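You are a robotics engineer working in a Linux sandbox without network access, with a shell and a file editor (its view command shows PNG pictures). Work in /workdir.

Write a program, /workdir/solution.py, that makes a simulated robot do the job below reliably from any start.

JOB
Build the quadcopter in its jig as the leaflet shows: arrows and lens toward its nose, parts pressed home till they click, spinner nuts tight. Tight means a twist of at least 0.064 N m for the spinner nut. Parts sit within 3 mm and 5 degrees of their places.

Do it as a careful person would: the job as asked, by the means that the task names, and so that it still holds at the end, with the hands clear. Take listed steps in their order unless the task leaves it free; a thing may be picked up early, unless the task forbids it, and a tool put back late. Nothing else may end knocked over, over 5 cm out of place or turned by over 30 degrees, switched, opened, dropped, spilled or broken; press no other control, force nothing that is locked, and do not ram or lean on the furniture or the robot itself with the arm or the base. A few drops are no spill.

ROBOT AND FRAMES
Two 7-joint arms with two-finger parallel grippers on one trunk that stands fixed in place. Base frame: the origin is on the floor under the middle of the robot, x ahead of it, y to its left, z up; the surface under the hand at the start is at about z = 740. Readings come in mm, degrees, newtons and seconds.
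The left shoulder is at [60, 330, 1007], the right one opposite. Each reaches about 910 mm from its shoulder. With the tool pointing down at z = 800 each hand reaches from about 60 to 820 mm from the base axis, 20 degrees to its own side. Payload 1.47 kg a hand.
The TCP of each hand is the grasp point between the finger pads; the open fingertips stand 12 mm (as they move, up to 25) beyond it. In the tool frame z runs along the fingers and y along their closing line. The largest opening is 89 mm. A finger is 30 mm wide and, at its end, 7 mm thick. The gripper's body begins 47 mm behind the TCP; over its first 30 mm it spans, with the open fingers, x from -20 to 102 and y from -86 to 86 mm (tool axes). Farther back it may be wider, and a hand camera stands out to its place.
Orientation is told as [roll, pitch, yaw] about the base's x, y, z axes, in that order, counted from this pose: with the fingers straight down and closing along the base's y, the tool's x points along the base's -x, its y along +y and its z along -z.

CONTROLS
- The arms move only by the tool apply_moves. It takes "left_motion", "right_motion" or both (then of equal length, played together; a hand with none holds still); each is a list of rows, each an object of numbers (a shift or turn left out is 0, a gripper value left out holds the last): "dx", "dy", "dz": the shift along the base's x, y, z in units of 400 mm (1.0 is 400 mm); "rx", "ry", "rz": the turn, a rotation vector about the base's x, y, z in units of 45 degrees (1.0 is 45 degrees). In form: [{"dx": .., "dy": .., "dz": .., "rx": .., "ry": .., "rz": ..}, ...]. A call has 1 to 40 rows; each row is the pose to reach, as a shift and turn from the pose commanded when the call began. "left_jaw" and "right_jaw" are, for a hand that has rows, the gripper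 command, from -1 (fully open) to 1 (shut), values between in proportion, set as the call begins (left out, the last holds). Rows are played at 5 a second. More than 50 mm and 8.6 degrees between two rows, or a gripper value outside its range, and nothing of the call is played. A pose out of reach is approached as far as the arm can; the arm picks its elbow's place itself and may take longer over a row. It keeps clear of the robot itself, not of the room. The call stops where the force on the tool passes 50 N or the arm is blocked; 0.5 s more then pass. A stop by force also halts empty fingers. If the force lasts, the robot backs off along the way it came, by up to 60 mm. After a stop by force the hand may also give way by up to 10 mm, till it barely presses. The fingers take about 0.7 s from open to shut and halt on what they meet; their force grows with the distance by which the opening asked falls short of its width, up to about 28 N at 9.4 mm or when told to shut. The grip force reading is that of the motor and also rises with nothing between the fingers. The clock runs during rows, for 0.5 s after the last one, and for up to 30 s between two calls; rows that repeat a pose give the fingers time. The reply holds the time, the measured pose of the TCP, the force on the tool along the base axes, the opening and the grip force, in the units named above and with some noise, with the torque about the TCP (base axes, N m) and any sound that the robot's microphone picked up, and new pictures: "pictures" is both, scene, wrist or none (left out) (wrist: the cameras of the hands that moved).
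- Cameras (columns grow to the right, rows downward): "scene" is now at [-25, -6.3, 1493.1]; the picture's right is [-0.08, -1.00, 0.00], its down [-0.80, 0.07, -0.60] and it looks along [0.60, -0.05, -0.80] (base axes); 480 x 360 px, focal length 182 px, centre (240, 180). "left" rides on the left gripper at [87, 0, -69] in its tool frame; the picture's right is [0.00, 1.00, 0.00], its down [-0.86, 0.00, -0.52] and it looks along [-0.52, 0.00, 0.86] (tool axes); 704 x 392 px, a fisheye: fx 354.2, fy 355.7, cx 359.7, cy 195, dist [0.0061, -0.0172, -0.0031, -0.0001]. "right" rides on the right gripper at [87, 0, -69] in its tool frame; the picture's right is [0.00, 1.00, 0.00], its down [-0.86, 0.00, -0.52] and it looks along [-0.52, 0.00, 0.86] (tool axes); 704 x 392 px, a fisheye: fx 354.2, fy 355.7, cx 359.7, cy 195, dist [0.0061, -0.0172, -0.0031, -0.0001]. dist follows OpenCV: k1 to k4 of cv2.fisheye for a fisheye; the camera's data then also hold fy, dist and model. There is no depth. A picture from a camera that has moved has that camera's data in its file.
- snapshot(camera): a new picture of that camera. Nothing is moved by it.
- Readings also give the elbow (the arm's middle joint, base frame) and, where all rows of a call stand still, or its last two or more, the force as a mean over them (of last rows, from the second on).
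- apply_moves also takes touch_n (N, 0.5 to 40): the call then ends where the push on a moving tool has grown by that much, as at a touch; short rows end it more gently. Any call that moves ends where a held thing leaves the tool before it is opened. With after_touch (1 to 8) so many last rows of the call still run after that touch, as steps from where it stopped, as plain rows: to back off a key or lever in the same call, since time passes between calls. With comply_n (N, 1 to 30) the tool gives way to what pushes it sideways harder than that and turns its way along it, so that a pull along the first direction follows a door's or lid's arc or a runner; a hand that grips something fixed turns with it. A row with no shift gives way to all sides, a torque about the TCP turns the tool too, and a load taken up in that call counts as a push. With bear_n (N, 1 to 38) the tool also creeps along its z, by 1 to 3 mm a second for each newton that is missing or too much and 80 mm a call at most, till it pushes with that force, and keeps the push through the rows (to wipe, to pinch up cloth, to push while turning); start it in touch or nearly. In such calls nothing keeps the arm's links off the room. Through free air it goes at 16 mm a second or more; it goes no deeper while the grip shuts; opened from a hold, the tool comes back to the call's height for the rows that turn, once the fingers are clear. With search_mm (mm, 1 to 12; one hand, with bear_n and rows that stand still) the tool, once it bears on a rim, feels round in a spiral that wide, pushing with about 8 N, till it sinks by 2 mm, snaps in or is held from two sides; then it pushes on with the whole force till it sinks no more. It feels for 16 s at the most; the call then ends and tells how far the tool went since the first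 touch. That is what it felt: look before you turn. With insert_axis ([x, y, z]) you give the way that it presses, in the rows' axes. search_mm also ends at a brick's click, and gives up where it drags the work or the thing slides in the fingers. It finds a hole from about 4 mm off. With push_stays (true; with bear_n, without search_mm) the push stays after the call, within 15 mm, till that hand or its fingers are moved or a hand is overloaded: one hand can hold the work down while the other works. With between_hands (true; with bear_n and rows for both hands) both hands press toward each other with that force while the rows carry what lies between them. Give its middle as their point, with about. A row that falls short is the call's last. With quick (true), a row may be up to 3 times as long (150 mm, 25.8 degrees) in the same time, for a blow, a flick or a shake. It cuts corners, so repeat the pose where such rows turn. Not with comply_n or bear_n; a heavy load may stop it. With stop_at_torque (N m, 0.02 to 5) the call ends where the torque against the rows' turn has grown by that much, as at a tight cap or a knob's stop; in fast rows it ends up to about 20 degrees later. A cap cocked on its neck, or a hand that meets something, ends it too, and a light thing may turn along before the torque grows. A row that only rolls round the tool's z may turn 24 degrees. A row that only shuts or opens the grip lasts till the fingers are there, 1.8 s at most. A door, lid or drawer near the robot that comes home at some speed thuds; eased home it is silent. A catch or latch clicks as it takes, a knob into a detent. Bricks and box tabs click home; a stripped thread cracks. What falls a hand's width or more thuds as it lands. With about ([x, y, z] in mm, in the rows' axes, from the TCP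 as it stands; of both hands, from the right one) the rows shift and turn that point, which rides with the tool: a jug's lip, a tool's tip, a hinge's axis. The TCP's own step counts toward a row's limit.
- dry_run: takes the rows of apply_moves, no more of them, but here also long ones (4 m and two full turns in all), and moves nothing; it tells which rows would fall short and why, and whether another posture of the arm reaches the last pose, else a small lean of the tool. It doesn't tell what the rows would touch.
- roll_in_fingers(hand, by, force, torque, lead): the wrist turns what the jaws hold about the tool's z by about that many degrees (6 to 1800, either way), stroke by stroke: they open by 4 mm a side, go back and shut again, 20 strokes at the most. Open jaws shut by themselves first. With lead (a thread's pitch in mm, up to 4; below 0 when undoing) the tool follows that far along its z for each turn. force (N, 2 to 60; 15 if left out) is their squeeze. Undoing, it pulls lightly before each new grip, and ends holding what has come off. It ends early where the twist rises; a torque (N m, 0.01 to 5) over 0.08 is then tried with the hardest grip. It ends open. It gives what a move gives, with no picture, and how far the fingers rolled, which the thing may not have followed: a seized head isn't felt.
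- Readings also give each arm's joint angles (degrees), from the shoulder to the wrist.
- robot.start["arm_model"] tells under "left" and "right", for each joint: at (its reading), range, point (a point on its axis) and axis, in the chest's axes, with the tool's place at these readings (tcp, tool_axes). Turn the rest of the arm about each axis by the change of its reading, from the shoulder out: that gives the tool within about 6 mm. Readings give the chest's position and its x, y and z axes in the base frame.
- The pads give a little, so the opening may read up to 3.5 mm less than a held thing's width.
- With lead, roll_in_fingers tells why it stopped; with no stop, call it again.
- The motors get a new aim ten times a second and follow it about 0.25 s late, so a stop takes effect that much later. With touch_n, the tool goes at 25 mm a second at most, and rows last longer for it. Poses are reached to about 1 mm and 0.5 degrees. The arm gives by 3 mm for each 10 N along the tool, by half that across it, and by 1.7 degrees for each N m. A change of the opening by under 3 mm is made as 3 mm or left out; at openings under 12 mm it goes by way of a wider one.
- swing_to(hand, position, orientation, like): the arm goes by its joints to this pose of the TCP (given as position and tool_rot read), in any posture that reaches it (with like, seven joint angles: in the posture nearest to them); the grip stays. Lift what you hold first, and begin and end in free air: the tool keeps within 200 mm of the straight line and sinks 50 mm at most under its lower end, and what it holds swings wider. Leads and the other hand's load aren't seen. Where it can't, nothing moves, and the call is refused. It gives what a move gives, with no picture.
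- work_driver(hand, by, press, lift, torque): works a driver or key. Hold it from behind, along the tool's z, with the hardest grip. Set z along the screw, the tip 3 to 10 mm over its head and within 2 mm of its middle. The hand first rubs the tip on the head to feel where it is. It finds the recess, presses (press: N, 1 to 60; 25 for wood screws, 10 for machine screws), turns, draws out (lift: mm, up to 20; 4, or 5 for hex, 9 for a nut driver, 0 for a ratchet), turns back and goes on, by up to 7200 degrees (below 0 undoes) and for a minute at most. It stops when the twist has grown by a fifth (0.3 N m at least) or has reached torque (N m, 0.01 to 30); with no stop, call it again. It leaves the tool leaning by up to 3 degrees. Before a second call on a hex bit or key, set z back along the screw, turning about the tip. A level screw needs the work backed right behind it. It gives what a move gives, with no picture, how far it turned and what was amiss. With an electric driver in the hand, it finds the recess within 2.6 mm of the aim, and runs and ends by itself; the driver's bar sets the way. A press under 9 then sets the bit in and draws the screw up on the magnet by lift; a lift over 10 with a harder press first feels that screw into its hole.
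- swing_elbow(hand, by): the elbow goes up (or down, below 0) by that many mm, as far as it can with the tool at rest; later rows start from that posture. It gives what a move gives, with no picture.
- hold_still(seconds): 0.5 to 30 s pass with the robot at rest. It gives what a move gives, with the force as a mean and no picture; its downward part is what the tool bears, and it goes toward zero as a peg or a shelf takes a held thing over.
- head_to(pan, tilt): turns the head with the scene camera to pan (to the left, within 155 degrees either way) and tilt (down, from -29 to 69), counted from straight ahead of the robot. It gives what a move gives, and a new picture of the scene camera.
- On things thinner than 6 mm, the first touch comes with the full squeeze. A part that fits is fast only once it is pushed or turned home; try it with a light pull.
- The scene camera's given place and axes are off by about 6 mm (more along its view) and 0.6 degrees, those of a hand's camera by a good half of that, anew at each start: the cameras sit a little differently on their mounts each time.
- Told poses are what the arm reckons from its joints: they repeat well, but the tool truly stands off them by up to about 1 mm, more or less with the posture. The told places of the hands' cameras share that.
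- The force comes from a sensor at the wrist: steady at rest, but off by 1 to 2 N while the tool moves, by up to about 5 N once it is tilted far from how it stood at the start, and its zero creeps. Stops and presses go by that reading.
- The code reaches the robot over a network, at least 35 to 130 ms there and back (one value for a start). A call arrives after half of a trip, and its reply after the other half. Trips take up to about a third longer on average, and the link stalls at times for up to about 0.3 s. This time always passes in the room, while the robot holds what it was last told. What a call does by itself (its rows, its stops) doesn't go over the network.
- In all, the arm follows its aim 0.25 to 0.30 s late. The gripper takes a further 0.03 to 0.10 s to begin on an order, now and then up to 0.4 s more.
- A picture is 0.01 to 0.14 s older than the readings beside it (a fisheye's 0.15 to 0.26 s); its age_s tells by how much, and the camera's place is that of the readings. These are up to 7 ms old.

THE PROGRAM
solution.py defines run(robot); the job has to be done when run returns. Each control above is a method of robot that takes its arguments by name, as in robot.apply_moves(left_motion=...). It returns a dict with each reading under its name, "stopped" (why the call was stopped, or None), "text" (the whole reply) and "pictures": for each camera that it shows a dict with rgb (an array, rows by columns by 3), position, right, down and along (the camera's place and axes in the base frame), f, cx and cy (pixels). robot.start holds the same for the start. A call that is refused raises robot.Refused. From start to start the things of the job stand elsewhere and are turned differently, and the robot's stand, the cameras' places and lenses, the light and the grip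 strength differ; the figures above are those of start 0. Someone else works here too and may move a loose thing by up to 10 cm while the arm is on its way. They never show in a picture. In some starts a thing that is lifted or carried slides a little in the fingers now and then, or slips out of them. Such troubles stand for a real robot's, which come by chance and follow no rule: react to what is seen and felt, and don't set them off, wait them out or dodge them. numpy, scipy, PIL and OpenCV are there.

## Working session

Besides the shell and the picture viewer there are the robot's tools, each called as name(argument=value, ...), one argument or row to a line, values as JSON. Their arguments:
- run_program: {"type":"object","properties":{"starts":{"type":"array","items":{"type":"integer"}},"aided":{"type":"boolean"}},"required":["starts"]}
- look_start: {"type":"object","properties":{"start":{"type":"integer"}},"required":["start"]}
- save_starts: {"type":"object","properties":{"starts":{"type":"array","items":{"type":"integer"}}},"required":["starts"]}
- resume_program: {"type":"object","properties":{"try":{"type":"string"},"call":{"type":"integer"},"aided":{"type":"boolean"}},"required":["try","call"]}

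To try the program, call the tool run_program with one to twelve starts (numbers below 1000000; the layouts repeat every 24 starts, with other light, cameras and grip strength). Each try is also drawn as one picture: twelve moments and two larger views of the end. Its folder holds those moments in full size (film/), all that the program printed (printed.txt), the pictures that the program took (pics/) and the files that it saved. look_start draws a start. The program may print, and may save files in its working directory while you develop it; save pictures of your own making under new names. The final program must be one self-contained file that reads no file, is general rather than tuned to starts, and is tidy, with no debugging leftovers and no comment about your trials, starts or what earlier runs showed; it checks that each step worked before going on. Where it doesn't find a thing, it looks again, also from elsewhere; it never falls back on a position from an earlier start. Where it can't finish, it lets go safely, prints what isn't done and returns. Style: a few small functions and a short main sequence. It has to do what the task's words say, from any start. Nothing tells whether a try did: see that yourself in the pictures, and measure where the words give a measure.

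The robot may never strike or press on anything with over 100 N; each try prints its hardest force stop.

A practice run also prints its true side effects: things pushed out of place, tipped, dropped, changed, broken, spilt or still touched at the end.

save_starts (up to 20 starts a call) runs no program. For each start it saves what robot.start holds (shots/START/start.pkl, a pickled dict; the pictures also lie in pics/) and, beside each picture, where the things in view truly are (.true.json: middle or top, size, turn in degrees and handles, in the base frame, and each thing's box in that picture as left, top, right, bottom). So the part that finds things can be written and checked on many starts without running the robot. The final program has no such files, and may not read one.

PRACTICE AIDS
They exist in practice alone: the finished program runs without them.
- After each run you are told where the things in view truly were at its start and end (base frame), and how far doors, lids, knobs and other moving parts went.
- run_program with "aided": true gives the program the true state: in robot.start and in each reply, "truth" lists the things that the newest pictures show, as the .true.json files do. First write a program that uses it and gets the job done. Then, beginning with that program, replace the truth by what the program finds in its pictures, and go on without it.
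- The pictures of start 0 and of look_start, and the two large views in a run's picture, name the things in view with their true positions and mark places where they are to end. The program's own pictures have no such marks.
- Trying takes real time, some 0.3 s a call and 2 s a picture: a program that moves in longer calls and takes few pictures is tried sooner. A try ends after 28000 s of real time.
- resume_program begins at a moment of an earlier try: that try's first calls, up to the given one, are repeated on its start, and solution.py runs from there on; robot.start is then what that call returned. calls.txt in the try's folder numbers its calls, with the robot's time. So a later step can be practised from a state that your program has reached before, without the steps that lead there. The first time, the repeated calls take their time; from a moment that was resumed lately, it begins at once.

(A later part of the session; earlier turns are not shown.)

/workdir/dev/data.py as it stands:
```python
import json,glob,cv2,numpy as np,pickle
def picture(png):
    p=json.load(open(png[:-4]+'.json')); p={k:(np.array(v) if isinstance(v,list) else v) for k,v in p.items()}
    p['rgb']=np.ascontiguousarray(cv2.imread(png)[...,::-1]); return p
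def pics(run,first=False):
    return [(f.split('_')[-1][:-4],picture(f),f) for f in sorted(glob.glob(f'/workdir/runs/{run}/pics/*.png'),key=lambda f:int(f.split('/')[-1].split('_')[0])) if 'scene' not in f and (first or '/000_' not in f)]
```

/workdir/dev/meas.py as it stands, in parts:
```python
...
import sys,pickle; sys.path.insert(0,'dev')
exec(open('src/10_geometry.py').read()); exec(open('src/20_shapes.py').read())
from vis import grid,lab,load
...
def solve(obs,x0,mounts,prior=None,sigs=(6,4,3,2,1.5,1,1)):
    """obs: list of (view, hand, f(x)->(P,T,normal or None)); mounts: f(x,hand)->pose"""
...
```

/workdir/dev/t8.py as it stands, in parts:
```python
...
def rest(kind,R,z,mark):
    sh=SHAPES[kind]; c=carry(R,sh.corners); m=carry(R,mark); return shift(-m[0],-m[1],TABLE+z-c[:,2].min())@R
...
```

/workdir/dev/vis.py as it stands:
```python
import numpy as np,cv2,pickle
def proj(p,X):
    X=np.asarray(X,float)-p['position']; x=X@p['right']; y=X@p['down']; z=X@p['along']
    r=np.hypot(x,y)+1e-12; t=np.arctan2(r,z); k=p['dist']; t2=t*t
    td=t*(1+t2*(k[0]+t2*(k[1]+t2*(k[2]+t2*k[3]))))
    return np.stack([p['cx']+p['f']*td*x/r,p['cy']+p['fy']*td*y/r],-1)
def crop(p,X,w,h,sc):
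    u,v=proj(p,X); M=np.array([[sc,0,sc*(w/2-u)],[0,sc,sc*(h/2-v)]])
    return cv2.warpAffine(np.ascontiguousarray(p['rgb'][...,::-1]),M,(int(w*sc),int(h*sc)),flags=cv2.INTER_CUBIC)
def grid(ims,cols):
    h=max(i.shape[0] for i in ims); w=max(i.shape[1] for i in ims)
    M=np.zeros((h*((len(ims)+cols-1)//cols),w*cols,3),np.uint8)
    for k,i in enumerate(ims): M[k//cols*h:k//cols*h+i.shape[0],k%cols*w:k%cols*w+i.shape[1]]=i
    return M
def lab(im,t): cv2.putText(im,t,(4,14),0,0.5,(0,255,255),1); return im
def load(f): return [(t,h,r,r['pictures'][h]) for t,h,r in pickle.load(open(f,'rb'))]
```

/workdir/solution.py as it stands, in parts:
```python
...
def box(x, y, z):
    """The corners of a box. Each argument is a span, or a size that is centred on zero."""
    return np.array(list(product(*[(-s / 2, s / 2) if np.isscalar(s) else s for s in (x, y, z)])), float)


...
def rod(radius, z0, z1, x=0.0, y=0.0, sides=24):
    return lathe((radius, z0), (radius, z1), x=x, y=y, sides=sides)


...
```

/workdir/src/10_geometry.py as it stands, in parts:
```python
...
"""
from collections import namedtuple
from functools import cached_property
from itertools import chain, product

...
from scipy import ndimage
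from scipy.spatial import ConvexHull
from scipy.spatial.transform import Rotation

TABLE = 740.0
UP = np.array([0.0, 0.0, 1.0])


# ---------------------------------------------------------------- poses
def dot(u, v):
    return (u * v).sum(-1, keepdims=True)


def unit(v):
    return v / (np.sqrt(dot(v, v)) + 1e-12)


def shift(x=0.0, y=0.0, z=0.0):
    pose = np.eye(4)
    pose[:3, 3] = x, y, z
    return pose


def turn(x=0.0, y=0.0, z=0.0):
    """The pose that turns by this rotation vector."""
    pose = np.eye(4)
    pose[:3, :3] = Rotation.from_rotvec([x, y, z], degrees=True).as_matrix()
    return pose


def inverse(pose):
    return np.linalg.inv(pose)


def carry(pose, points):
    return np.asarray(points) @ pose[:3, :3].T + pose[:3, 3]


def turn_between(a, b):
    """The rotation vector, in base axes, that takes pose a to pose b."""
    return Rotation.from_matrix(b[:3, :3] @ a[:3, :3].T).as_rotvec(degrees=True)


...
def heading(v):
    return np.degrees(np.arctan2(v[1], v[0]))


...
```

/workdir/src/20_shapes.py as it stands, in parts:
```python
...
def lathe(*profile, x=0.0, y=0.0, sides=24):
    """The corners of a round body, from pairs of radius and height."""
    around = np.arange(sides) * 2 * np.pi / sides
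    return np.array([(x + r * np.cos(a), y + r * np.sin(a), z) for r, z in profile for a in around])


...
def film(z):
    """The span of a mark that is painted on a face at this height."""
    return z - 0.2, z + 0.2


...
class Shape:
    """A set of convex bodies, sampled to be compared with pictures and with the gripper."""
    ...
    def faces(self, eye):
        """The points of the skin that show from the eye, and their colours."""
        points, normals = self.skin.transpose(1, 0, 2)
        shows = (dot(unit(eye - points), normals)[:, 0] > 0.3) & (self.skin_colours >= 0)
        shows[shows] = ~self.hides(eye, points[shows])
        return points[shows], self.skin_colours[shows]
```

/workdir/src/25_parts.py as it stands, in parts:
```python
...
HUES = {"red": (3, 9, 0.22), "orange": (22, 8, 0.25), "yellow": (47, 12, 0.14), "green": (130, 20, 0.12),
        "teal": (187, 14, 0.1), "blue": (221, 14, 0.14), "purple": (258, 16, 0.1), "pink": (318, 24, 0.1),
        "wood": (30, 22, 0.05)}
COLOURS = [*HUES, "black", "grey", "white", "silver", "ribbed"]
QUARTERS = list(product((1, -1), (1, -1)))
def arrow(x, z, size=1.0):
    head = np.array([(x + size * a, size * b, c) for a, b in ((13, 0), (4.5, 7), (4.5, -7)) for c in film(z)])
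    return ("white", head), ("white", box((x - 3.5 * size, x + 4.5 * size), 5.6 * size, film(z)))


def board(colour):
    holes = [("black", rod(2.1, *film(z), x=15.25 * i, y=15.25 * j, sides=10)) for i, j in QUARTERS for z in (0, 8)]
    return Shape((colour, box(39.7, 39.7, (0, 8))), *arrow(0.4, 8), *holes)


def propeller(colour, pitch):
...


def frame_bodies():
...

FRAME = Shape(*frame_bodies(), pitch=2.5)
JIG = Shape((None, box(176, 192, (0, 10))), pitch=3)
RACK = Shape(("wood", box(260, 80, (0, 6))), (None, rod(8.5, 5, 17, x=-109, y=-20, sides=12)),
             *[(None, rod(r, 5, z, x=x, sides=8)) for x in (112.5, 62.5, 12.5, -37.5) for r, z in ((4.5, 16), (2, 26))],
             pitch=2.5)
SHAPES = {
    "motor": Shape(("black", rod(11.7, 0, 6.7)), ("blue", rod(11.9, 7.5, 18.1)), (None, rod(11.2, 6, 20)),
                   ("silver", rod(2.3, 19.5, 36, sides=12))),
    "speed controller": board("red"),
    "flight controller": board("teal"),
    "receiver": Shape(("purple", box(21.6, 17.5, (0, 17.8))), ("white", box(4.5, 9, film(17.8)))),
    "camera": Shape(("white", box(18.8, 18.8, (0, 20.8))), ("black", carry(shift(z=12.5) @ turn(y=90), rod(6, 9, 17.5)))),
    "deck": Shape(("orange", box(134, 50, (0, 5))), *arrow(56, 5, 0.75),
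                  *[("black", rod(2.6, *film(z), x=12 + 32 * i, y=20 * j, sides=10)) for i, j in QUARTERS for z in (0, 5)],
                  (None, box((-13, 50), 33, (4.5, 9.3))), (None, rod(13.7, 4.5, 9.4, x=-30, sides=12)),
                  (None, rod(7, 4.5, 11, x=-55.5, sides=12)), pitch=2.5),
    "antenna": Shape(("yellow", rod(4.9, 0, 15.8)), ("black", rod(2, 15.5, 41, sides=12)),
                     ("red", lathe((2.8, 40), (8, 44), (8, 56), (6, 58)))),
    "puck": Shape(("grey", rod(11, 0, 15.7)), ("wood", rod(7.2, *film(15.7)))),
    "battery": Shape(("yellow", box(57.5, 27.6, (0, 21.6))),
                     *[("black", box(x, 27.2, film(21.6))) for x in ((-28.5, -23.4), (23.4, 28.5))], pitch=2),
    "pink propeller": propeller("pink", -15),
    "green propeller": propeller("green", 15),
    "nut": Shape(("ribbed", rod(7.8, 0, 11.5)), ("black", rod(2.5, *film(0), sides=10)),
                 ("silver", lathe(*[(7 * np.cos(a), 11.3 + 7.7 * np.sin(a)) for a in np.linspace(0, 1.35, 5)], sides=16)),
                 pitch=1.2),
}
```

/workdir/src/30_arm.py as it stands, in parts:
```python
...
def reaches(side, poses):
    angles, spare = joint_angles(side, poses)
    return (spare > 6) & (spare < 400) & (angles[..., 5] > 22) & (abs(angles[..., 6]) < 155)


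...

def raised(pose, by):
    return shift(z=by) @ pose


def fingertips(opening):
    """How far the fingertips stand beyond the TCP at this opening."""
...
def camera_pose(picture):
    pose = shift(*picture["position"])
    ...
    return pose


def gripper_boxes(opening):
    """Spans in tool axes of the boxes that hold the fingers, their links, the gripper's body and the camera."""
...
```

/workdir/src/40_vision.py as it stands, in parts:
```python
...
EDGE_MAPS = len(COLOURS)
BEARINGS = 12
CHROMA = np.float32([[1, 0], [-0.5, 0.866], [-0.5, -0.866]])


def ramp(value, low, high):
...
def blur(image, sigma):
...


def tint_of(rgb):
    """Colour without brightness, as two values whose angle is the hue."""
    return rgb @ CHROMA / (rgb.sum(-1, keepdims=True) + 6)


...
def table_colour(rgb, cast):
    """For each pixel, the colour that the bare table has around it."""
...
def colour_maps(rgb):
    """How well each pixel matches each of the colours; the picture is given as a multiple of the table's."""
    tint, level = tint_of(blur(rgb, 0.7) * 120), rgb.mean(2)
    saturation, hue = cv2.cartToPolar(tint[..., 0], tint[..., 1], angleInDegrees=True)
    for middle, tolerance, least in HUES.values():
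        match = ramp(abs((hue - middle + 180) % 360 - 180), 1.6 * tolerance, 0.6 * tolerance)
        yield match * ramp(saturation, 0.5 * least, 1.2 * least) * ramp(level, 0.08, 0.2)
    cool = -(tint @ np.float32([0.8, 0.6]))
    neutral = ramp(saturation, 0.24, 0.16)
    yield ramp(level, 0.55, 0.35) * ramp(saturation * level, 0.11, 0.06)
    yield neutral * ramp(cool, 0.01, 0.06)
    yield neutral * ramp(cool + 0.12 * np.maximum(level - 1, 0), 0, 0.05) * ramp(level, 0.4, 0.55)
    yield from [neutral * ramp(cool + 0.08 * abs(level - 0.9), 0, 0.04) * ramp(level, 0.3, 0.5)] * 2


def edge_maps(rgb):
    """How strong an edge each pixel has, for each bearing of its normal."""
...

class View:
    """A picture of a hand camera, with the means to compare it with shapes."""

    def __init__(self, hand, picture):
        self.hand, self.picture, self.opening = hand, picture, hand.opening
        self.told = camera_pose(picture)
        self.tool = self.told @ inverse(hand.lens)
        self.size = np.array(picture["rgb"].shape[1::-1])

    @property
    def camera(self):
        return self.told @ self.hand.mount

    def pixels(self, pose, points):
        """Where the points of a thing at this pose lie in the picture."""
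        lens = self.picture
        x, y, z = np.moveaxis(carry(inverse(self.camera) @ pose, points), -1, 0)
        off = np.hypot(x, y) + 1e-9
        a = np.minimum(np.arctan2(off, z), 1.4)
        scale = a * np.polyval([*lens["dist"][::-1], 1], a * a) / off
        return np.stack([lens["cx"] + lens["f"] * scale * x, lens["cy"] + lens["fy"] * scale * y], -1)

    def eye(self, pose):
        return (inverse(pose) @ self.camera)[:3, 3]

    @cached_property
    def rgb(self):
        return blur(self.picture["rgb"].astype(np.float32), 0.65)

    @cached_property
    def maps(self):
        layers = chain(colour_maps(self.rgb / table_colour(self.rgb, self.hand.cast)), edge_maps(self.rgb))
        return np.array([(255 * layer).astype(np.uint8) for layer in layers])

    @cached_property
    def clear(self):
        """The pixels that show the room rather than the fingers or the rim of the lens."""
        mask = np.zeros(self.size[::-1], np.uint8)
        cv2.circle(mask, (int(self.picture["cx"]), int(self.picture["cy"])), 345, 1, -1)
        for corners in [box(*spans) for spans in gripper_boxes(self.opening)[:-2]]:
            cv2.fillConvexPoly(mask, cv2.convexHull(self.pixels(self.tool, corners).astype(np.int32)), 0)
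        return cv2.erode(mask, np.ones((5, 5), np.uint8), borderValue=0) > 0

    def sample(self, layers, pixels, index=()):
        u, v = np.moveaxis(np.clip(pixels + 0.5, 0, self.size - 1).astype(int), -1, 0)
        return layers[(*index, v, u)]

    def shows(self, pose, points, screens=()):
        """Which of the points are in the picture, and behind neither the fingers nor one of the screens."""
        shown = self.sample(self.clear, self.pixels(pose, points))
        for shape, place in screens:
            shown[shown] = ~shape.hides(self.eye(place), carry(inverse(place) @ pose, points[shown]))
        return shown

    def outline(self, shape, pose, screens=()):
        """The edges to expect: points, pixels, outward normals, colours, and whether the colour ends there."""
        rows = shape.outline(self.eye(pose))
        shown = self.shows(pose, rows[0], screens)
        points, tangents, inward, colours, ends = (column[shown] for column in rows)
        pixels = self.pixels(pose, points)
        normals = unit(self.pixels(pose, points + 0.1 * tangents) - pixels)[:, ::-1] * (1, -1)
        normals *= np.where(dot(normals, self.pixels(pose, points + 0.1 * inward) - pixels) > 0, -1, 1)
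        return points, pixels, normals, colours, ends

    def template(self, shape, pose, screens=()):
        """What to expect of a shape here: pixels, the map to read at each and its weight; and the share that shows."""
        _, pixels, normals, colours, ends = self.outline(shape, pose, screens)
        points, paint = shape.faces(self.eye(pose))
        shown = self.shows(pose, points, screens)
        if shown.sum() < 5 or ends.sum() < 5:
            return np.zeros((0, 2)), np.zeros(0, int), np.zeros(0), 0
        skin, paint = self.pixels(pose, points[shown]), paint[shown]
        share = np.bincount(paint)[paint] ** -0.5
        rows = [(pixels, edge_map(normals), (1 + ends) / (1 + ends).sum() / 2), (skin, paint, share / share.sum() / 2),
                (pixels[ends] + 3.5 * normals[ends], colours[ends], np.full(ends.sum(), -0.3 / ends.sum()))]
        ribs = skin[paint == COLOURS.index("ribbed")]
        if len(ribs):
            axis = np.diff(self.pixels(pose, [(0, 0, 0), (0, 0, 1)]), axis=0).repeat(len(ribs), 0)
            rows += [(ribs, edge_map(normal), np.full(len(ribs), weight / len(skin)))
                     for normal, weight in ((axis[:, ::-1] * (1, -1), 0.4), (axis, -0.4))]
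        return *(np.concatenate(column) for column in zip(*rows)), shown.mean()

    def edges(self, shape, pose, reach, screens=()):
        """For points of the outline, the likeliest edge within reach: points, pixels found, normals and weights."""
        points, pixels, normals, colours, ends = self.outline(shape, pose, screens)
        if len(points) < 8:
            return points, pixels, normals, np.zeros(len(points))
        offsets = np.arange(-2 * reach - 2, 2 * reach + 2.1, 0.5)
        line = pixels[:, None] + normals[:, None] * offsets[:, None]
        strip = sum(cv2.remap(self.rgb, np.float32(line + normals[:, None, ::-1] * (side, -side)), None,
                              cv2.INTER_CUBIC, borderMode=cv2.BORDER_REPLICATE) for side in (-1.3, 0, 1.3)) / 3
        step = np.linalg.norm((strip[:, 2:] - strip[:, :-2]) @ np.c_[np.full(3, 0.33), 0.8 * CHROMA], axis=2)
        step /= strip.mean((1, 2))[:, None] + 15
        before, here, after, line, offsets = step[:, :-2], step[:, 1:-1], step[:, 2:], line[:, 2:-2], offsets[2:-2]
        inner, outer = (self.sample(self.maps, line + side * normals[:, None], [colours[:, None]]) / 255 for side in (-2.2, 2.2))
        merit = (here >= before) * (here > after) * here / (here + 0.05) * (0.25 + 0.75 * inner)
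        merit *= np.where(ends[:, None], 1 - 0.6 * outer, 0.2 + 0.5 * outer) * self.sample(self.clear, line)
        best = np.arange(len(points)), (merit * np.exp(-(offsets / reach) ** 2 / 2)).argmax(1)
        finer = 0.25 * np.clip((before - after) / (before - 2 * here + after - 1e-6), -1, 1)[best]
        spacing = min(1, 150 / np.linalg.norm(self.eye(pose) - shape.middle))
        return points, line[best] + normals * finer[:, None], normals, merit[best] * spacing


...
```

```bash
cd /workdir; python - <<'E'
s=open('src/10_geometry.py').read()
s=s.replace('from collections import namedtuple\n','from collections import namedtuple\nfrom copy import copy\n').replace('from scipy.spatial import ConvexHull\n','from scipy.spatial import ConvexHull, cKDTree\n')
s=s.replace('UP = np.array([0.0, 0.0, 1.0])\n','UP = np.array([0.0, 0.0, 1.0])\nLEVEL = np.eye(4)\n')
s=s.replace('''def inverse(pose):''','''def raised(pose, by):
    return shift(z=by) @ pose


def inverse(pose):''')
s=s.rstrip()+'\n'
open('src/10_geometry.py','w').write(s)

s=open('src/40_vision.py').read()
a=s.index('class View:')
s=s[:a]+'''class View:
    """A picture of a hand camera, with the means to compare it with shapes."""

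    def __init__(self, hand, picture, opening):
        self.hand, self.picture, self.opening = hand, picture, opening
        self.told = camera_pose(picture)
        self.size = np.array(picture["rgb"].shape[1::-1])
        self.rgb = blur(picture["rgb"].astype(np.float32), 0.65)
        self.clear = np.zeros(self.size[::-1], np.uint8)
        cv2.circle(self.clear, (int(picture["cx"]), int(picture["cy"])), 345, 1, -1)
        self.clear[[0, -1]] = 0
        fingers = [box(*spans) for spans in gripper_boxes(opening)[:-2]]
        self.clear = self.masked([(self.told @ inverse(hand.lens), corners) for corners in fingers])

    @property
    def camera(self):
        return self.told @ self.hand.mount

    @cached_property
    def maps(self):
        layers = chain(colour_maps(self.rgb / table_colour(self.rgb, self.hand.cast)), edge_maps(self.rgb))
        return np.array([(255 * layer).astype(np.uint8) for layer in layers]) * self.clear

    def masked(self, bodies):
        """The mask of usable pixels, less those that show these bodies, each given as a pose and its corners."""
        mask = self.clear.copy()
        for pose, corners in bodies:
            cv2.fillConvexPoly(mask, cv2.convexHull(self.pixels(pose, corners).round().astype(np.int32)), 0)
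        return np.minimum(self.clear, cv2.erode(mask | (1 - self.clear), np.ones((5, 5), np.uint8)))

    def without(self, things):
        """This view, blind where it shows one of the things."""
        view = copy(self)
        view.clear = self.masked([(thing.pose, solid.corners) for thing in things for solid in thing.shape.solids])
        view.maps = self.maps * view.clear
        return view

    def bare(self):
        """The pixels that show the bare table."""
        tint = tint_of(blur(self.rgb, 1.2) / self.hand.cast)
        plain = (dot(tint, tint)[..., 0] < 0.09 ** 2) & (tint @ WARM > -0.035) & (self.maps[EDGE_MAPS:].max(0) < 110)
        patches = ndimage.label(cv2.erode(plain * self.clear, disc(9)))[0]
        wide = (np.bincount(patches.ravel())[patches] > 6000) & (patches > 0)
        return cv2.dilate(wide.astype(np.uint8), disc(11))

    def pixels(self, pose, points):
        """Where the points of a thing at this pose lie in the picture."""
        lens = self.picture
        x, y, z = np.moveaxis(carry(inverse(self.camera) @ pose, points), -1, 0)
        off = np.hypot(x, y) + 1e-9
        a = np.minimum(np.arctan2(off, z), 1.4)
        scale = a * np.polyval([*lens["dist"][::-1], 1], a * a) / off
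        return np.stack([lens["cx"] + lens["f"] * scale * x, lens["cy"] + lens["fy"] * scale * y], -1)

    def eye(self, pose):
        return (inverse(pose) @ self.camera)[:3, 3]

    def range_to(self, points):
        return np.linalg.norm(points - self.camera[:3, 3], axis=-1)

    def sample(self, layers, pixels, index=()):
        u, v = np.moveaxis(np.clip(pixels + 0.5, 0, self.size - 1).astype(int), -1, 0)
        return layers[(*index, v, u)]

    def shows(self, pose, points):
        return self.sample(self.clear, self.pixels(pose, points)) > 0

    def outline(self, shape, pose):
        """The edges to expect: points, pixels, outward normals, colours, and whether the colour ends there."""
        rows = shape.outline(self.eye(pose))
        shown = self.shows(pose, rows[0])
        points, tangents, inward, colours, ends = (column[shown] for column in rows)
        pixels = self.pixels(pose, points)
        normals = unit(self.pixels(pose, points + 0.1 * tangents) - pixels)[:, ::-1] * (1, -1)
        normals *= np.where(dot(normals, self.pixels(pose, points + 0.1 * inward) - pixels) > 0, -1, 1)
        return points, pixels, normals, colours, ends

    def template(self, shape, pose):
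        """What to expect of a shape here: pixels, the map to read at each and its weight; and the share that shows."""
        _, pixels, normals, colours, ends = self.outline(shape, pose)
        points, paint = shape.faces(self.eye(pose))
        shown = self.shows(pose, points)
        if shown.sum() < 5 or ends.sum() < 5:
            return np.zeros((0, 2)), np.zeros(0, int), np.zeros(0), 0
        skin, paint = self.pixels(pose, points[shown]), paint[shown]
        share = np.bincount(paint)[paint] ** -0.5
        rows = [(pixels, edge_map(normals), (1 + ends) / (1 + ends).sum() / 2), (skin, paint, share / share.sum() / 2),
                (pixels[ends] + 3.5 * normals[ends], colours[ends], np.full(ends.sum(), -0.3 / ends.sum()))]
        ribs = skin[paint == COLOURS.index("ribbed")]
        if len(ribs):
            axis = np.diff(self.pixels(pose, [(0, 0, 0), (0, 0, 1)]), axis=0).repeat(len(ribs), 0)
            rows += [(ribs, edge_map(normal), np.full(len(ribs), weight / len(skin)))
                     for normal, weight in ((axis[:, ::-1] * (1, -1), 0.4), (axis, -0.4))]
        return *(np.concatenate(column) for column in zip(*rows)), shown.mean()

    def edges(self, shape, pose, reach):
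        """For points of the outline, the likeliest edge within reach: points, pixels found, normals and weights."""
        points, pixels, normals, colours, ends = self.outline(shape, pose)
        if len(points) < 8:
            return points, pixels, normals, np.zeros(len(points))
        offsets = np.arange(-2 * reach - 2, 2 * reach + 2.1, 0.5)
        line = pixels[:, None] + normals[:, None] * offsets[:, None]
        strip = sum(cv2.remap(self.rgb, np.float32(line + normals[:, None, ::-1] * (side, -side)), None,
                              cv2.INTER_CUBIC, borderMode=cv2.BORDER_REPLICATE) for side in (-1.3, 0, 1.3)) / 3
        step = np.linalg.norm((strip[:, 2:] - strip[:, :-2]) @ np.c_[np.full(3, 0.33), 0.8 * CHROMA], axis=2)
        step /= strip.mean((1, 2))[:, None] + 15
        before, here, after, line, offsets = step[:, :-2], step[:, 1:-1], step[:, 2:], line[:, 2:-2], offsets[2:-2]
        inner, outer = (self.sample(self.maps, line + side * normals[:, None], [colours[:, None]]) / 255 for side in (-2.2, 2.2))
        merit = (here >= before) * (here > after) * here / (here + 0.05) * (0.25 + 0.75 * inner)
        merit *= np.where(ends[:, None], 1 - 0.6 * outer, 0.2 + 0.5 * outer) * self.sample(self.clear, line)
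        best = np.arange(len(points)), (merit * np.exp(-(offsets / reach) ** 2 / 2)).argmax(1)
        finer = 0.25 * np.clip((before - after) / (before - 2 * here + after - 1e-6), -1, 1)[best]
        spacing = min(1, 150 / self.range_to(carry(pose, shape.middle)))
        return points, line[best] + normals * finer[:, None], normals, merit[best] * spacing


def edge_map(normals):
    return EDGE_MAPS + np.round(np.arctan2(normals[:, 1], normals[:, 0]) * BEARINGS / np.pi).astype(int) % BEARINGS


def nearest(views, point, count=3):
    """The views that show this point best."""
    merit = lambda view: view.shows(LEVEL, point + box(20, 20, 10)).mean() / view.range_to(point)
    return [view for view in sorted(views, key=merit, reverse=True)[:count] if merit(view)]


# ---------------------------------------------------------------- fitting shapes to pictures

ON_TABLE = (6, 6, 1e-3, 1e-3, 1e-3, 12)
ANYHOW = (6, 6, 3, 6, 6, 12)


def likeness(views, shape, pose, offsets=np.zeros((1, 3))):
    """How well the views agree with the shape at this pose, for each offset of it: about 0 to 1."""
    middle = carry(pose, shape.middle)
    total, weight, closest = np.zeros(len(offsets)), 0.1, min([view.range_to(middle) for view in views], default=1)
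    for view in views:
        pixels, layers, weights, share = view.template(shape, pose)
        share *= (closest / view.range_to(middle)) ** 2
        moved = view.pixels(LEVEL, middle + offsets) - view.pixels(LEVEL, middle)
        total += share * (view.sample(view.maps, pixels + moved[:, None], [layers]) @ weights) / 255
        weight += share
    return total / max(weight - 0.1, 0.3)


def scan(views, shape, poses, reach, axes=np.eye(3)[:2]):
    """For each pose, the best place for the shape within reach along two axes: (likeness, pose), best first."""
    line = np.linspace(-reach, reach, 2 * int(min(8, np.ceil(reach / 1.2))) + 1)
    offsets = np.array(list(product(line, line))) @ axes
    scores = [likeness(views, shape, pose, offsets) for pose in poses]
    return ranked((score.max(), shift(*offsets[score.argmax()]) @ pose) for score, pose in zip(scores, poses))


def ranked(fits):
    return sorted(fits, key=lambda fit: -fit[0])


def adjust(views, shape, place, spread, reaches=(4, 2.5, 1.5, 1, 1), starts=None):
    """The values for which place(values) best lays the shape's outline on edges; each stays within about its spread."""
    spread = np.array(spread, float)
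    values = np.zeros(len(spread))
    for reach in reaches:
        found = [view.edges(shape, pose, reach) for view, pose in zip(views, starts or [place(values)] * len(views))]
        starts, weights = None, np.concatenate([rows[3] for rows in found])

        def misses(trial):
            pose = place(trial)
            return np.concatenate([dot(view.pixels(pose, points) - pixels, normals)[:, 0]
                                   for view, (points, pixels, normals, _) in zip(views, found)])

        miss = misses(values)
        slope = np.column_stack([(misses(values + 1e-3 * step) - miss) / 1e-3 for step in np.diag(spread)])
        change = np.zeros(len(spread))
        for width in (4 * reach, reach, 0.6 * reach, 0.6 * reach):
            trust = weights / (1 + ((miss + slope @ change) / width) ** 2) / max(1, reach) ** 2
            change = -np.linalg.solve(slope.T * trust @ slope + np.eye(len(spread)), slope.T * trust @ miss + values / spread)
        values = values + change * spread
    return values


def nudge(pose, pivot, values, axes=LEVEL):
    """The pose shifted by the first three values and turned about a point of its own by the last three, in these axes."""
    about, basis = carry(pose, pivot), axes[:3, :3]
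    return shift(*about + basis @ values[:3]) @ turn(*basis @ values[3:6]) @ shift(*-about) @ pose


def refine(views, shape, pose, spread=ON_TABLE, axes=LEVEL):
    place = lambda values: nudge(pose, shape.middle, values, axes)
    return place(adjust(views, shape, place, spread))


def best_fit(views, shape, poses, reach, spread=ON_TABLE):
    """The pose near one of these that agrees best with the views, as (likeness, pose)."""
    fits = []
    for _, rough in scan(views, shape, poses, reach)[:3] if views else []:
        near = scan(views, shape, [nudge(rough, shape.middle, (0, 0, 0, 0, 0, a)) for a in (-4, 0, 4)], 2.4)[0][1]
        fits += [(likeness(views, shape, pose)[0], pose) for pose in [refine(views, shape, near, spread)]]
    return ranked(fits + [(0, poses[0])])[0]
'''
s=s.replace('''CHROMA = np.float32([[1, 0], [-0.5, 0.866], [-0.5, -0.866]])
''','''CHROMA = np.float32([[1, 0], [-0.5, 0.866], [-0.5, -0.866]])
WARM = np.float32([0.8, 0.6])
''').replace('cool = -(tint @ np.float32([0.8, 0.6]))','cool = -tint @ WARM')
s=s.replace('''def tint_of(rgb):''','''def disc(size):
    return cv2.getStructuringElement(cv2.MORPH_ELLIPSE, (size, size))


def tint_of(rgb):''')
s=s.replace("0.1, min([view.range_to(middle)","0, min([view.range_to(middle)").replace("max(weight - 0.1, 0.3)","max(weight, 0.3)")
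open('src/40_vision.py','w').write(s)

s=open('src/25_parts.py').read()
a=s.index('FRAME = Shape')
s=s[:a]+'''FRAME = Shape(*frame_bodies(), pitch=2.5)
JIG = Shape((None, box(176, 192, (0, 10))), pitch=3)
RACK = Shape(("wood", box(260, 80, (0, 6))), (None, rod(8.5, 5, 17, x=-109, y=-20, sides=12)),
             *[(None, rod(r, 5, z, x=x, sides=8)) for x in (112.5, 62.5, 12.5, -37.5) for r, z in ((4.5, 16), (2, 26))],
             pitch=2.5)
MOTOR = Shape(("blue", rod(11.9, 7.5, 18.1)), ("black", rod(11.7, 0, 6.7)), (None, rod(11.2, 6, 20)),
              ("silver", rod(2.3, 19.5, 36, sides=12)))
RECEIVER = Shape(("purple", box(21.6, 17.5, (0, 17.8))), ("white", box(4.5, 9, film(17.8))))
CAMERA = Shape(("white", box(18.8, 18.8, (0, 20.8))), ("black", carry(shift(z=12.5) @ turn(y=90), rod(6, 9, 17.5))))
DECK = Shape(("orange", box(134, 50, (0, 5))), *arrow(56, 5, 0.75),
             *[("black", rod(2.6, *film(z), x=12 + 32 * i, y=20 * j, sides=10)) for i, j in QUARTERS for z in (0, 5)],
             (None, box((-13, 50), 33, (4.5, 9.3))), (None, rod(13.7, 4.5, 9.4, x=-30, sides=12)),
             (None, rod(7, 4.5, 11, x=-55.5, sides=12)), pitch=2.5)
ANTENNA = Shape(("red", lathe((2.8, 40), (8, 44), (8, 56), (6, 58))), ("black", rod(2, 15.5, 41, sides=12)),
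                ("yellow", rod(4.9, 0, 15.8)))
PUCK = Shape(("grey", rod(11, 0, 15.7)), ("wood", rod(7.2, *film(15.7))))
BATTERY = Shape(("yellow", box(57.5, 27.6, (0, 21.6))),
                *[("black", box(x, 27.2, film(21.6))) for x in ((-28.5, -23.4), (23.4, 28.5))], pitch=2)
NUT = Shape(("ribbed", rod(7.8, 0, 11.5)), ("black", rod(2.5, *film(0), sides=10)),
            ("silver", lathe(*[(7 * np.cos(a), 11.3 + 7.7 * np.sin(a)) for a in np.linspace(0, 1.35, 5)], sides=16)),
            pitch=1.2)

UPRIGHT, LYING, ON_SIDE, OVER = LEVEL, turn(y=90), turn(x=90), turn(y=180)
ONE_WAY, TWO_WAYS, ROUND = [LEVEL], [LEVEL, turn(z=180)], [turn(z=a) for a in range(0, 360, 10)]

# shape: the first body of it is the one to look for.
# supplied: the ways in which it may be laid out, each as a tilt and the height of what it lies on.
# tumbled: other tilts in which it may come to rest. twins: the turns that leave it the same.
# pinches: for each axis along which it can be gripped, the box between the pads.
# entry: how far above its seat it meets the seat's rim or pins. clicks: whether a catch holds it there.
Kind = namedtuple("Kind", "name shape supplied tumbled twins pinches entry clicks")
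BOARD_PINCHES = {"y": box(30, 39.7, (1, 7)), "x": box(39.7, 30, (1, 7))}
ON_RACK = [(UPRIGHT, 6), (UPRIGHT, 16), (ON_SIDE, 6), (UPRIGHT, 0)]
HUB_PINCHES = {"y": box(0, 13, (1, 7)), "z": box(7, 7, (0, 8))}
KINDS = {kind.name: kind for kind in (
    Kind("motor", MOTOR, [(LYING, 0)], [UPRIGHT], ROUND, {"y": box(0, 24, (1, 18)), "z": box(2, 2, (0, 36))}, 6, True),
    Kind("speed controller", board("red"), [(UPRIGHT, 0)], [OVER, LYING, ON_SIDE], ONE_WAY, BOARD_PINCHES, 19.5, False),
    Kind("flight controller", board("teal"), [(UPRIGHT, 0)], [OVER, LYING, ON_SIDE], ONE_WAY, BOARD_PINCHES, 11.5, True),
    Kind("receiver", RECEIVER, [(UPRIGHT, 0)], [OVER, LYING, ON_SIDE], TWO_WAYS,
         {"y": box(18, 17.5, (2, 16)), "x": box(21.6, 14, (2, 16)), "z": box(18, 14, (0, 17.8))}, 5, True),
    Kind("camera", CAMERA, [(UPRIGHT, 0)], [OVER, turn(y=-90), ON_SIDE, turn(x=-90)], ONE_WAY,
         {"y": box(16, 18.8, (2, 19)), "z": box(16, 16, (0, 20.8)), "x": box((-9.4, 17.5), 6, (9.5, 15.5))}, 5, True),
    Kind("deck", DECK, [(UPRIGHT, 10)], [UPRIGHT], ONE_WAY, {"y": box(30, 50, (0.5, 4.5))}, 7.5, True),
    Kind("antenna", ANTENNA, [(turn(y=86), 0)], [], ROUND, {"y": box(0, 16, (44, 56)), "z": box(4, 4, (0, 58))}, 6, True),
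    Kind("puck", PUCK, [(UPRIGHT, 0)], [OVER, LYING], ROUND, {"y": box(0, 22, (2, 14)), "z": box(14, 14, (0, 15.7))}, 4.4, True),
    Kind("battery", BATTERY, [(UPRIGHT, 0)], [OVER, ON_SIDE], TWO_WAYS,
         {"y": box(40, 27.6, (2, 20)), "x": box(57.5, 22, (2, 20)), "z": box(40, 22, (0, 21.6))}, 4.3, True),
    Kind("pink propeller", propeller("pink", -15), ON_RACK, [ON_SIDE], TWO_WAYS, HUB_PINCHES, 16, False),
    Kind("green propeller", propeller("green", 15), ON_RACK, [ON_SIDE], TWO_WAYS, HUB_PINCHES, 16, False),
    Kind("nut", NUT, [(LYING, 0)], [UPRIGHT], ROUND, {"y": box(0, 15.6, (1, 11)), "z": box(2, 2, (0, 19))}, 8, False),
)}

# The leaflet: each part with its seat in the frame's axes, whose x points to the nose.
ARM_ENDS = [(66 * i, 74 * j) for i, j in QUARTERS]
LEAFLET = [
    *[("motor", shift(x, y, 28)) for x, y in ARM_ENDS],
    ("speed controller", shift(0, 0, 31)),
    ("flight controller", shift(0, 0, 39)),
    ("receiver", shift(-50, 0, 28)),
    ("camera", shift(50, 0, 28)),
    ("deck", shift(-12, 0, 53.5)),
    ("antenna", shift(-67.5, 0, 58.5)),
    ("puck", shift(-42, 0, 58.5)),
    ("battery", shift(6, 0, 58.5)),
    *[("pink propeller" if x * y > 0 else "green propeller", shift(x, y, 48) @ turn(z=heading((x, y)) + 90))
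      for x, y in ARM_ENDS],
    *[("nut", shift(x, y, 56)) for x, y in ARM_ENDS],
]
'''
open('src/25_parts.py','w').write(s)

s=open('src/30_arm.py').read()
s=s.replace('''def raised(pose, by):
    return shift(z=by) @ pose


''','')
s=s.replace('''(angles[..., 5] > 22) & (abs(angles[..., 6]) < 155)''','''(angles[..., 5] > 12) & (abs(angles[..., 4::2]).max(-1) < 160)''')
open('src/30_arm.py','w').write(s)
E
cat > src/50_bench.py <<'E'


# ---------------------------------------------------------------- finding things on the table

PITCH = 3.0
GROUND = np.dstack(np.meshgrid(np.arange(270, 1040, PITCH), np.arange(-720, 600, PITCH), [TABLE], indexing="ij"))


class Thing:
    """Something whose shape and pose are known."""

    def __init__(self, shape, pose, kind=None):
        self.shape, self.pose, self.kind = shape, pose, kind
        self.views, self.seat, self.tumbled = [], None, False

    @property
    def middle(self):
        return carry(self.pose, self.shape.middle)

    @property
    def points(self):
        return carry(self.pose, self.shape.surface)


def patches(views, colour, height, size):
    """The points at this height where the views show a patch of this colour and size, the clearest first."""
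    points, total, weight = GROUND + height * UP, 0, 1e-3
    for view in views:
        pixels = view.pixels(LEVEL, points)
        trust = view.sample(view.clear, pixels) * (300 / view.range_to(points)) ** 4
        total, weight = total + trust * view.sample(view.maps[COLOURS.index(colour)], pixels) / 255, weight + trust
    contrast = blur(total / weight, size / PITCH) - blur(total / weight, 2.2 * size / PITCH)
    peaks = (contrast == ndimage.maximum_filter(contrast, int(2 * size / PITCH) + 5)) & (contrast > 0.2 * contrast.max())
    return points[peaks][np.argsort(-contrast[peaks])]


def lying_about(shape, point, rests, twins=ONE_WAY):
    """Poses in which a shape may rest with its first body at this point, at all headings."""
    poses = []
    for tilt, height in rests:
        x, y, _ = point - carry(tilt, shape.solids[0].middle)
        pose = shift(x, y, TABLE + height - carry(tilt, shape.corners)[:, 2].min()) @ tilt
        circle = 360 / len(twins) if abs(tilt[2, 2]) > 0.9 else 360
        poses += [nudge(pose, shape.solids[0].middle, (0, 0, 0, 0, 0, a))
                  for a in np.arange(0, circle, np.clip(500 / shape.radius, 8, 15))]
    return poses


def find_fixture(views, shape, colour, height, size, twins=ONE_WAY):
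    """The likeliest place of the frame or the rack, as (likeness, pose)."""
    fits = [best_fit(nearest(views, point, 2), shape, lying_about(shape, point, [(UPRIGHT, 0)], twins), size)
            for point in patches(views, colour, height, size)[:4]]
    return ranked(fits + [(0, None)])[0]


def calibrate(views, frames):
    """Corrects how each camera sits on its hand, so that all views agree on the frame; returns the frame's pose."""
    hands = list(frames)
    views = [view for view in views if view.shows(frames[view.hand], FRAME.corners).mean() > 0.5]
    starts = [best_fit([view], FRAME, [frames[view.hand]], 12, ANYHOW)[1] for view in views]

    def place(values):
        for hand, mount in zip(hands, values[6:].reshape(-1, 6)):
            hand.mount = shift(*mount[:3]) @ turn(*mount[3:])
        return nudge(frames[hands[0]], FRAME.middle, values)

    spread = [10, 10, 0.3, 0.05, 0.05, 3] + [5, 5, 5, 0.5, 0.5, 0.5] * len(hands)
    return place(adjust(views, FRAME, place, spread, (3, 2, 1.5, 1, 1, 1), starts))


def skyline(views):
    """The top of whatever stands on each spot of the table: the height from which bare table shows past it."""
    tops, bare = GROUND[::2, ::2].reshape(-1, 3).copy(), [view.bare() for view in views]
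    rising = np.sum([view.shows(LEVEL, tops) for view in views], 0) > 0
    for _ in range(28):
        above = tops[rising] + 5 * UP
        rising[rising] = ~np.any([view.sample(mask, view.pixels(LEVEL, above)) for view, mask in zip(views, bare)], 0)
        tops[rising] += 10 * UP
    return tops[tops[:, 2] > TABLE]


def gap(points, others):
    """For each point, how far it is from the nearest of the others, seen from above."""
    return cKDTree(others[:, :2]).query(points[..., :2])[0] if len(others) else np.full(points.shape[:-1], 1e3)


def resting_fit(views, kind, point, tumbled, reach):
    """The pose of a part that lies about this point, as (likeness, pose)."""
    rests = kind.supplied + [(tilt, 0) for tilt in kind.tumbled if tumbled]
    poses = lying_about(kind.shape, point, rests, kind.twins)
    return best_fit(nearest(views, point), kind.shape, poses, reach, ANYHOW if kind.supplied is ON_RACK else ON_TABLE)


def candidates(views, kind, tall, tumbled):
    """Places away from tall things where a part of this kind may lie, as (likeness, pose), the likeliest first."""
    body = kind.shape.solids[0]
    spots = patches(views, body.colour, 12, np.clip(0.55 * body.radius, 6, 20))
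    spots = spots[gap(spots, tall) > 8][:6 if body.colour in HUES else 20]
    return ranked(resting_fit(views, kind, spot, tumbled, np.clip(kind.shape.radius / 2, 7, 20)) for spot in spots)
E
cat > dev/env.py <<'E'
import sys,glob,time,pickle,json,os; sys.path.insert(0,'/workdir/dev')
os.environ['OPENBLAS_NUM_THREADS']='1'
for f in sorted(glob.glob('/workdir/src/*.py')): exec(compile(open(f).read(),f,'exec'))
cv2.setNumThreads(1)
from vis import grid,lab,load
from data import pics,picture
np.set_printoptions(precision=2,suppress=True,linewidth=200,legacy='1.25')
class FakeHand:
    def __init__(s,side,mount=None): s.side=side; s.mount=np.eye(4) if mount is None else mount; s.lens=shift(86.7,0,-68.8)@turn(y=-31.14)@turn(z=90); s.cast=None; s.opening=89
def castof(P):
    A=np.array([p['rgb'][20:240:4,100:600:4] for p in P]).reshape(-1,3).astype('f')+1; return np.median(A/A.mean(1,keepdims=True),0)
def m6(M): return np.r_[M[:3,3],turn_between(np.eye(4),M)]
def draw(v,items,centre=None,w=120,h=120,sc=2,text=''):
    u,vv=v.pixels(np.eye(4),np.array(centre,float)) if centre is not None else (352,196)
    if centre is None: w,h=704,392
    M=np.array([[sc,0,sc*(w/2-u)],[0,sc,sc*(h/2-vv)]])
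    im=cv2.warpAffine(np.ascontiguousarray(v.picture['rgb'][...,::-1]),M,(int(w*sc),int(h*sc)),flags=cv2.INTER_CUBIC)
    im=np.clip(im.astype('f')*max(1,210/max(30,np.percentile(im,99))),0,255).astype('u1')
    for sh,pose in items:
        for q in v.outline(sh,pose)[1]@M[:,:2].T+M[:,2]: cv2.circle(im,(int(q[0]*16),int(q[1]*16)),10,(255,255,0),-1,cv2.LINE_AA,4)
    return lab(im,text)
def truths(n): return json.load(open(f'/workdir/shots/{n%24}/pics/000_scene.true.json'))['things']
E
cat > dev/u1.py <<'E'
exec(open('/workdir/dev/env.py').read())
for n in map(int,sys.argv[1:]):
    t0=time.time(); P=pics(f'016_start{n}'); H={s:FakeHand(s) for s in('left','right')}
    for s,h in H.items(): h.cast=castof([p for t,p,f in P if t==s]).astype('f')
    V=[View(H[s],p,89) for s,p,f in P]
    F={h:find_fixture([v for v in V if v.hand is h],FRAME,'grey',28,28)[1] for h in H.values()}
    fr=calibrate(V,F); V=[View(H[s],p,89) for s,p,f in P]
    things=[Thing(FRAME,fr),Thing(JIG,fr)]
    s,rk=find_fixture([v.without(things) for v in V],RACK,'wood',6,28); rack=Thing(RACK,rk)
    sky=skyline(V); sky=sky[gap(sky,np.vstack([t.points for t in things+[rack]]))>12]; tall=sky[sky[:,2]>TABLE+70]
    line=f'{n}: rack {s:.2f} {m6(inverse(fr)@rk).round()} '; T=truths(n)
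    for name in ['deck','battery','speed controller','flight controller','receiver','antenna','motor','pink propeller','green propeller','camera','puck','nut']:
        kind=KINDS[name]; need=sum(a==name for a,_ in LEAFLET); line+=f' {name[:4]} '
        for rnd in range(2):
            if need<=0: break
            W=[v.without(things) for v in V]; Cn=candidates(W,kind,tall,False)
            for s,p in Cn:
                W=[v.without(things) for v in nearest(V,p[:3,3])]; s=likeness(W,kind.shape,p)[0]; th=Thing(kind.shape,p,kind)
                ok=min([np.linalg.norm(np.array(t['centre'])-th.middle) for t in T if name in t['name']],default=-1)
                line+=f"{'' if need>0 else '/'}{int(s*100)}{'?' if ok<0 else '' if ok<4 else '~' if ok<9 else 'x'},"
                if need<=0: break
                if s>0.35: things.append(th); need-=1
    print(line,round(time.time()-t0))
    pickle.dump((fr,rk,sky,[(t.kind.name,t.pose) for t in things[2:]]),open(f'/workdir/dev/world_{n}.pkl','wb'))
E
python dev/u1.py 0 1 2 3 4 5 > /tmp/a.txt 2>&1 & python dev/u1.py 6 7 8 9 10 11 > /tmp/b.txt 2>&1; wait; cat /tmp/a.txt /tmp/b.txt
```

```text
0: rack 0.47 [ -6. 210.  23.   0.  -0. 180.]  deck 32?,32?, batt 29?,14?,16?,10?,29?,14?,16?,10?, spee 35,/12x, flig 42x,/33, rece 36x,/36x, ante 33?,25?,18?,13?,14?,16?,33?,25?,18?,13?,14?,16?, moto 33x,33x,32~,31x,30~,27~,33x,33x,32~,31x,30~,27~, pink 46x,41x,/0x, gree 71x,0x,42x,/0x, came 45x,/41x, puck 33?,28?,28?,22?,24?,23?,22?,21?,21?,20?,19?,19?,18?,17?,17?,16?,15?,15?,14?,8?,33?,28?,28?,22?,24?,23?,22?,21?,21?,20?,19?,19?,18?,17?,17?,16?,15?,15?,14?,8?, nut 62x,58x,54x,54x,/51x, 64
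1: rack 0.43 [ 73. 199.  23.   0.   0.  -0.]  deck 34?,34?, batt 22?,15?,12?,11?,11?,9?,22?,15?,12?,11?,11?,9?, spee 31~,15x,15x,12x,6x,7x,31~,15x,15x,12x,6x,7x, flig 35x,/33x, rece 40x,/33~, ante 58?,/15?, moto 52x,47x,40x,39x,/31x, pink 56x,55x,/17x, gree 61x,39x,/46x, came 49x,/39x, puck 36?,/28?, nut 57x,54x,54x,52x,/51x, 57
2: rack 0.43 [  -3.  210.   23.   -0.    0. -180.]  deck 36?, batt 40?,/19?, spee 35,/16x, flig 47x,/33x, rece 41x,/41~, ante 35?,/27?, moto 43x,34x,33x,31x,30x,31~,34x,33x,32~,31x,30x,31~, pink 72x,0x,38x,/10x, gree 71x,0x,0x,51x,/23x, came 39,/39x, puck 36?,/33?, nut 58x,56x,54x,53x,/51x, 53
3: rack 0.49 [ 11. 201.  23.   0.   0. 180.]  deck 36?, batt 33?,17?,17?,15?,33?,17?,17?,15?, spee 34~,13x,11x,9x,34~,13x,11x,9x, flig 35~,/31x, rece 50x,/40x, ante 27?,23?,17?,19?,17?,19?,27?,23?,17?,19?,17?,19?, moto 37x,32~,30x,27x,25~,22x,32~,30x,27x,25x,25~,22x, pink 50x,0x,38~,/25x, gree 69x,51,/17x, came 60x,/44x, puck 30?,30?,28?,25?,25?,25?,23?,22?,20?,25?,19?,18?,17?,16?,16?,16?,15?,12?,11?,9?,30?,30?,28?,25?,25?,25?,23?,22?,20?,25?,19?,18?,17?,16?,16?,16?,15?,12?,11?,9?, nut 77x,60x,56x,57x,/55x, 57
4: rack 0.45 [ -5. 211.  23.   0.   0.   0.]  deck 37?, batt 44?,/16?, spee 36~,/26x, flig 32x,31~,26x,32x,31~,26x, rece 40~,/37x, ante 28?,2?,11?,12?,14?,15?,28?,2?,11?,12?,14?,15?, moto 37x,33~,33x,31~,31x,30~,33~,33x,31~,31x,30~,22x, pink 55x,45x,/4x, gree 74x,41x,/59x, came 40x,/40x, puck 32?,28?,27?,26?,26?,24?,23?,21?,21?,18?,19?,18?,18?,18?,18?,15?,16?,13?,12?,7?,32?,28?,27?,26?,26?,24?,23?,21?,21?,18?,19?,18?,18?,18?,18?,15?,16?,13?,12?,7?, nut 60x,57x,49x,52x,/51x, 58
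5: rack 0.40 [  49.  190.   23.   -0.    0. -179.]  deck 36?, batt 37?,/17?, spee 54x,/37x, flig 36x,/34x, rece 43x,/38x, ante 48?,/0?, moto 57x,46x,43x,36x,/34x, pink 52x,0x,2x,57x,/16x, gree 40x,56x,/0x, came 43x,/39x, puck 36?,/31?, nut 54x,48x,48x,45x,/45x, 50
6: rack 0.32 [ -43. -205.   23.    0.    0.   -3.]  deck 43, batt 28?,21?,17?,14?,13?,9?,28?,21?,17?,14?,13?,9?, spee 46~,/13x, flig 47,/44x, rece 52x,/51~, ante 57?,/19?, moto 56~,47~,41~,33x,33x,29x,33x,33x,30x,29x,29x,20x, pink 54~,55~,/0~, gree 54~,0x,53x,/10~, came 46x,/43x, puck 41?,/33?, nut 59x,57x,55x,53x,/51x, 59
7: rack 0.47 [ -24. -201.   23.    0.    0. -180.]  deck 37?, batt 16?,16?, spee 38,/11x, flig 39, rece 52,/49x, ante 51?,/23?, moto 46,44,35,34x,38~,/29x, pink 71~,0~,0~,62~,/0~, gree 67~,0x,49~,/0x, came 41x,/36x, puck 43?,/36?, nut 53x,48x,48x,44x,/46x, 51
8: rack 0.52 [   5. -201.   23.    0.   -0. -179.]  deck 37?, batt 21?,17?,15?,14?,10?,9?,21?,17?,15?,14?,10?,9?, spee 30~,14x,14x,12x,7x,8x,30~,14x,14x,12x,7x,8x, flig 34x,33,29x,34x,33,29x, rece 50,/40x, ante 34?,24?,19?,22?,17?,16?,34?,24?,19?,22?,17?,16?, moto 38,37x,33x,31~,28,27~,36x,35x,/33x, pink 67x,0x,68x,/0x, gree 61x,13x,15x,14x,12x,12x,48x,/13x, came 53x,/52x, puck 29?,27?,26?,24?,23?,23?,22?,22?,22?,21?,20?,20?,19?,19?,19?,18?,18?,18?,16?,16?,29?,27?,26?,24?,23?,23?,22?,22?,22?,21?,20?,20?,19?,19?,19?,18?,18?,18?,16?,16?, nut 65x,63x,56x,52x,/52x, 64
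9: rack 0.46 [ -6. 202.  23.   0.  -0. 180.]  deck 33?,33?, batt 18?,15?,13?,12?,11?,10?,18?,15?,13?,12?,11?,10?, spee 33~,14x,9x,10x,6x,33~,14x,9x,10x,6x, flig 37x,/36, rece 40,/37x, ante 22?,19?,17?,17?,17?,15?,22?,19?,17?,17?,17?,15?, moto 36x,34x,29~,28~,25~,25~,42x,34x,29~,28~,25~,25~, pink 58x,6x,47x,/5x, gree 68x,0x,0x,68x,/0x, came 54x,/46x, puck 30?,29?,27?,24?,25?,24?,23?,23?,23?,22?,20?,20?,19?,19?,19?,18?,18?,15?,13?,12?,30?,29?,27?,24?,25?,24?,23?,23?,23?,22?,20?,20?,19?,19?,19?,18?,18?,15?,13?,12?, nut 74x,60x,56x,52x,/53x, 64
10: rack 0.29 [  36. -159.   23.   -0.    0. -180.]  deck 34?,34?, batt 35?,/17?, spee 36,/14x, flig 30~,30~, rece 37x,/33x, ante 0?,28?,27?,11?,13?,17?,0?,28?,27?,11?,13?,17?, moto 40x,34x,32x,26~,24x,23x,34x,33x,31~,26~,24x,23x, pink 74x,0x,0x,52x,/0x, gree 75x,0x,53x,/5x, came 52x,/45x, puck 31?,29?,29?,26?,24?,23?,23?,22?,21?,21?,21?,21?,19?,18?,18?,18?,17?,14?,9?,8?,31?,29?,29?,26?,24?,23?,23?,22?,21?,21?,21?,21?,19?,18?,18?,18?,17?,14?,9?,8?, nut 72x,56x,56x,51x,/54x, 55
11: rack 0.58 [  -1.  211.   23.   -0.    0. -180.]  deck 33?,33?, batt 28?,16?,14?,12?,11?,28?,16?,14?,12?,11?, spee 47,/12x, flig 31x,32~,31x,32~, rece 40x,/32, ante 37?,/24?, moto 49~,48~,47~,34x,34x,40~, pink 52~,0~,47~,/0~, gree 52~,0~,50x,/0x, came 45~,/41x, puck 28?,28?,25?,25?,24?,24?,19?,23?,23?,21?,21?,20?,19?,19?,18?,17?,16?,15?,6?,10?,28?,28?,25?,25?,24?,24?,19?,23?,23?,21?,21?,20?,19?,19?,18?,17?,16?,15?,6?,10?, nut 58x,55x,54x,52x,/51x, 53
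```

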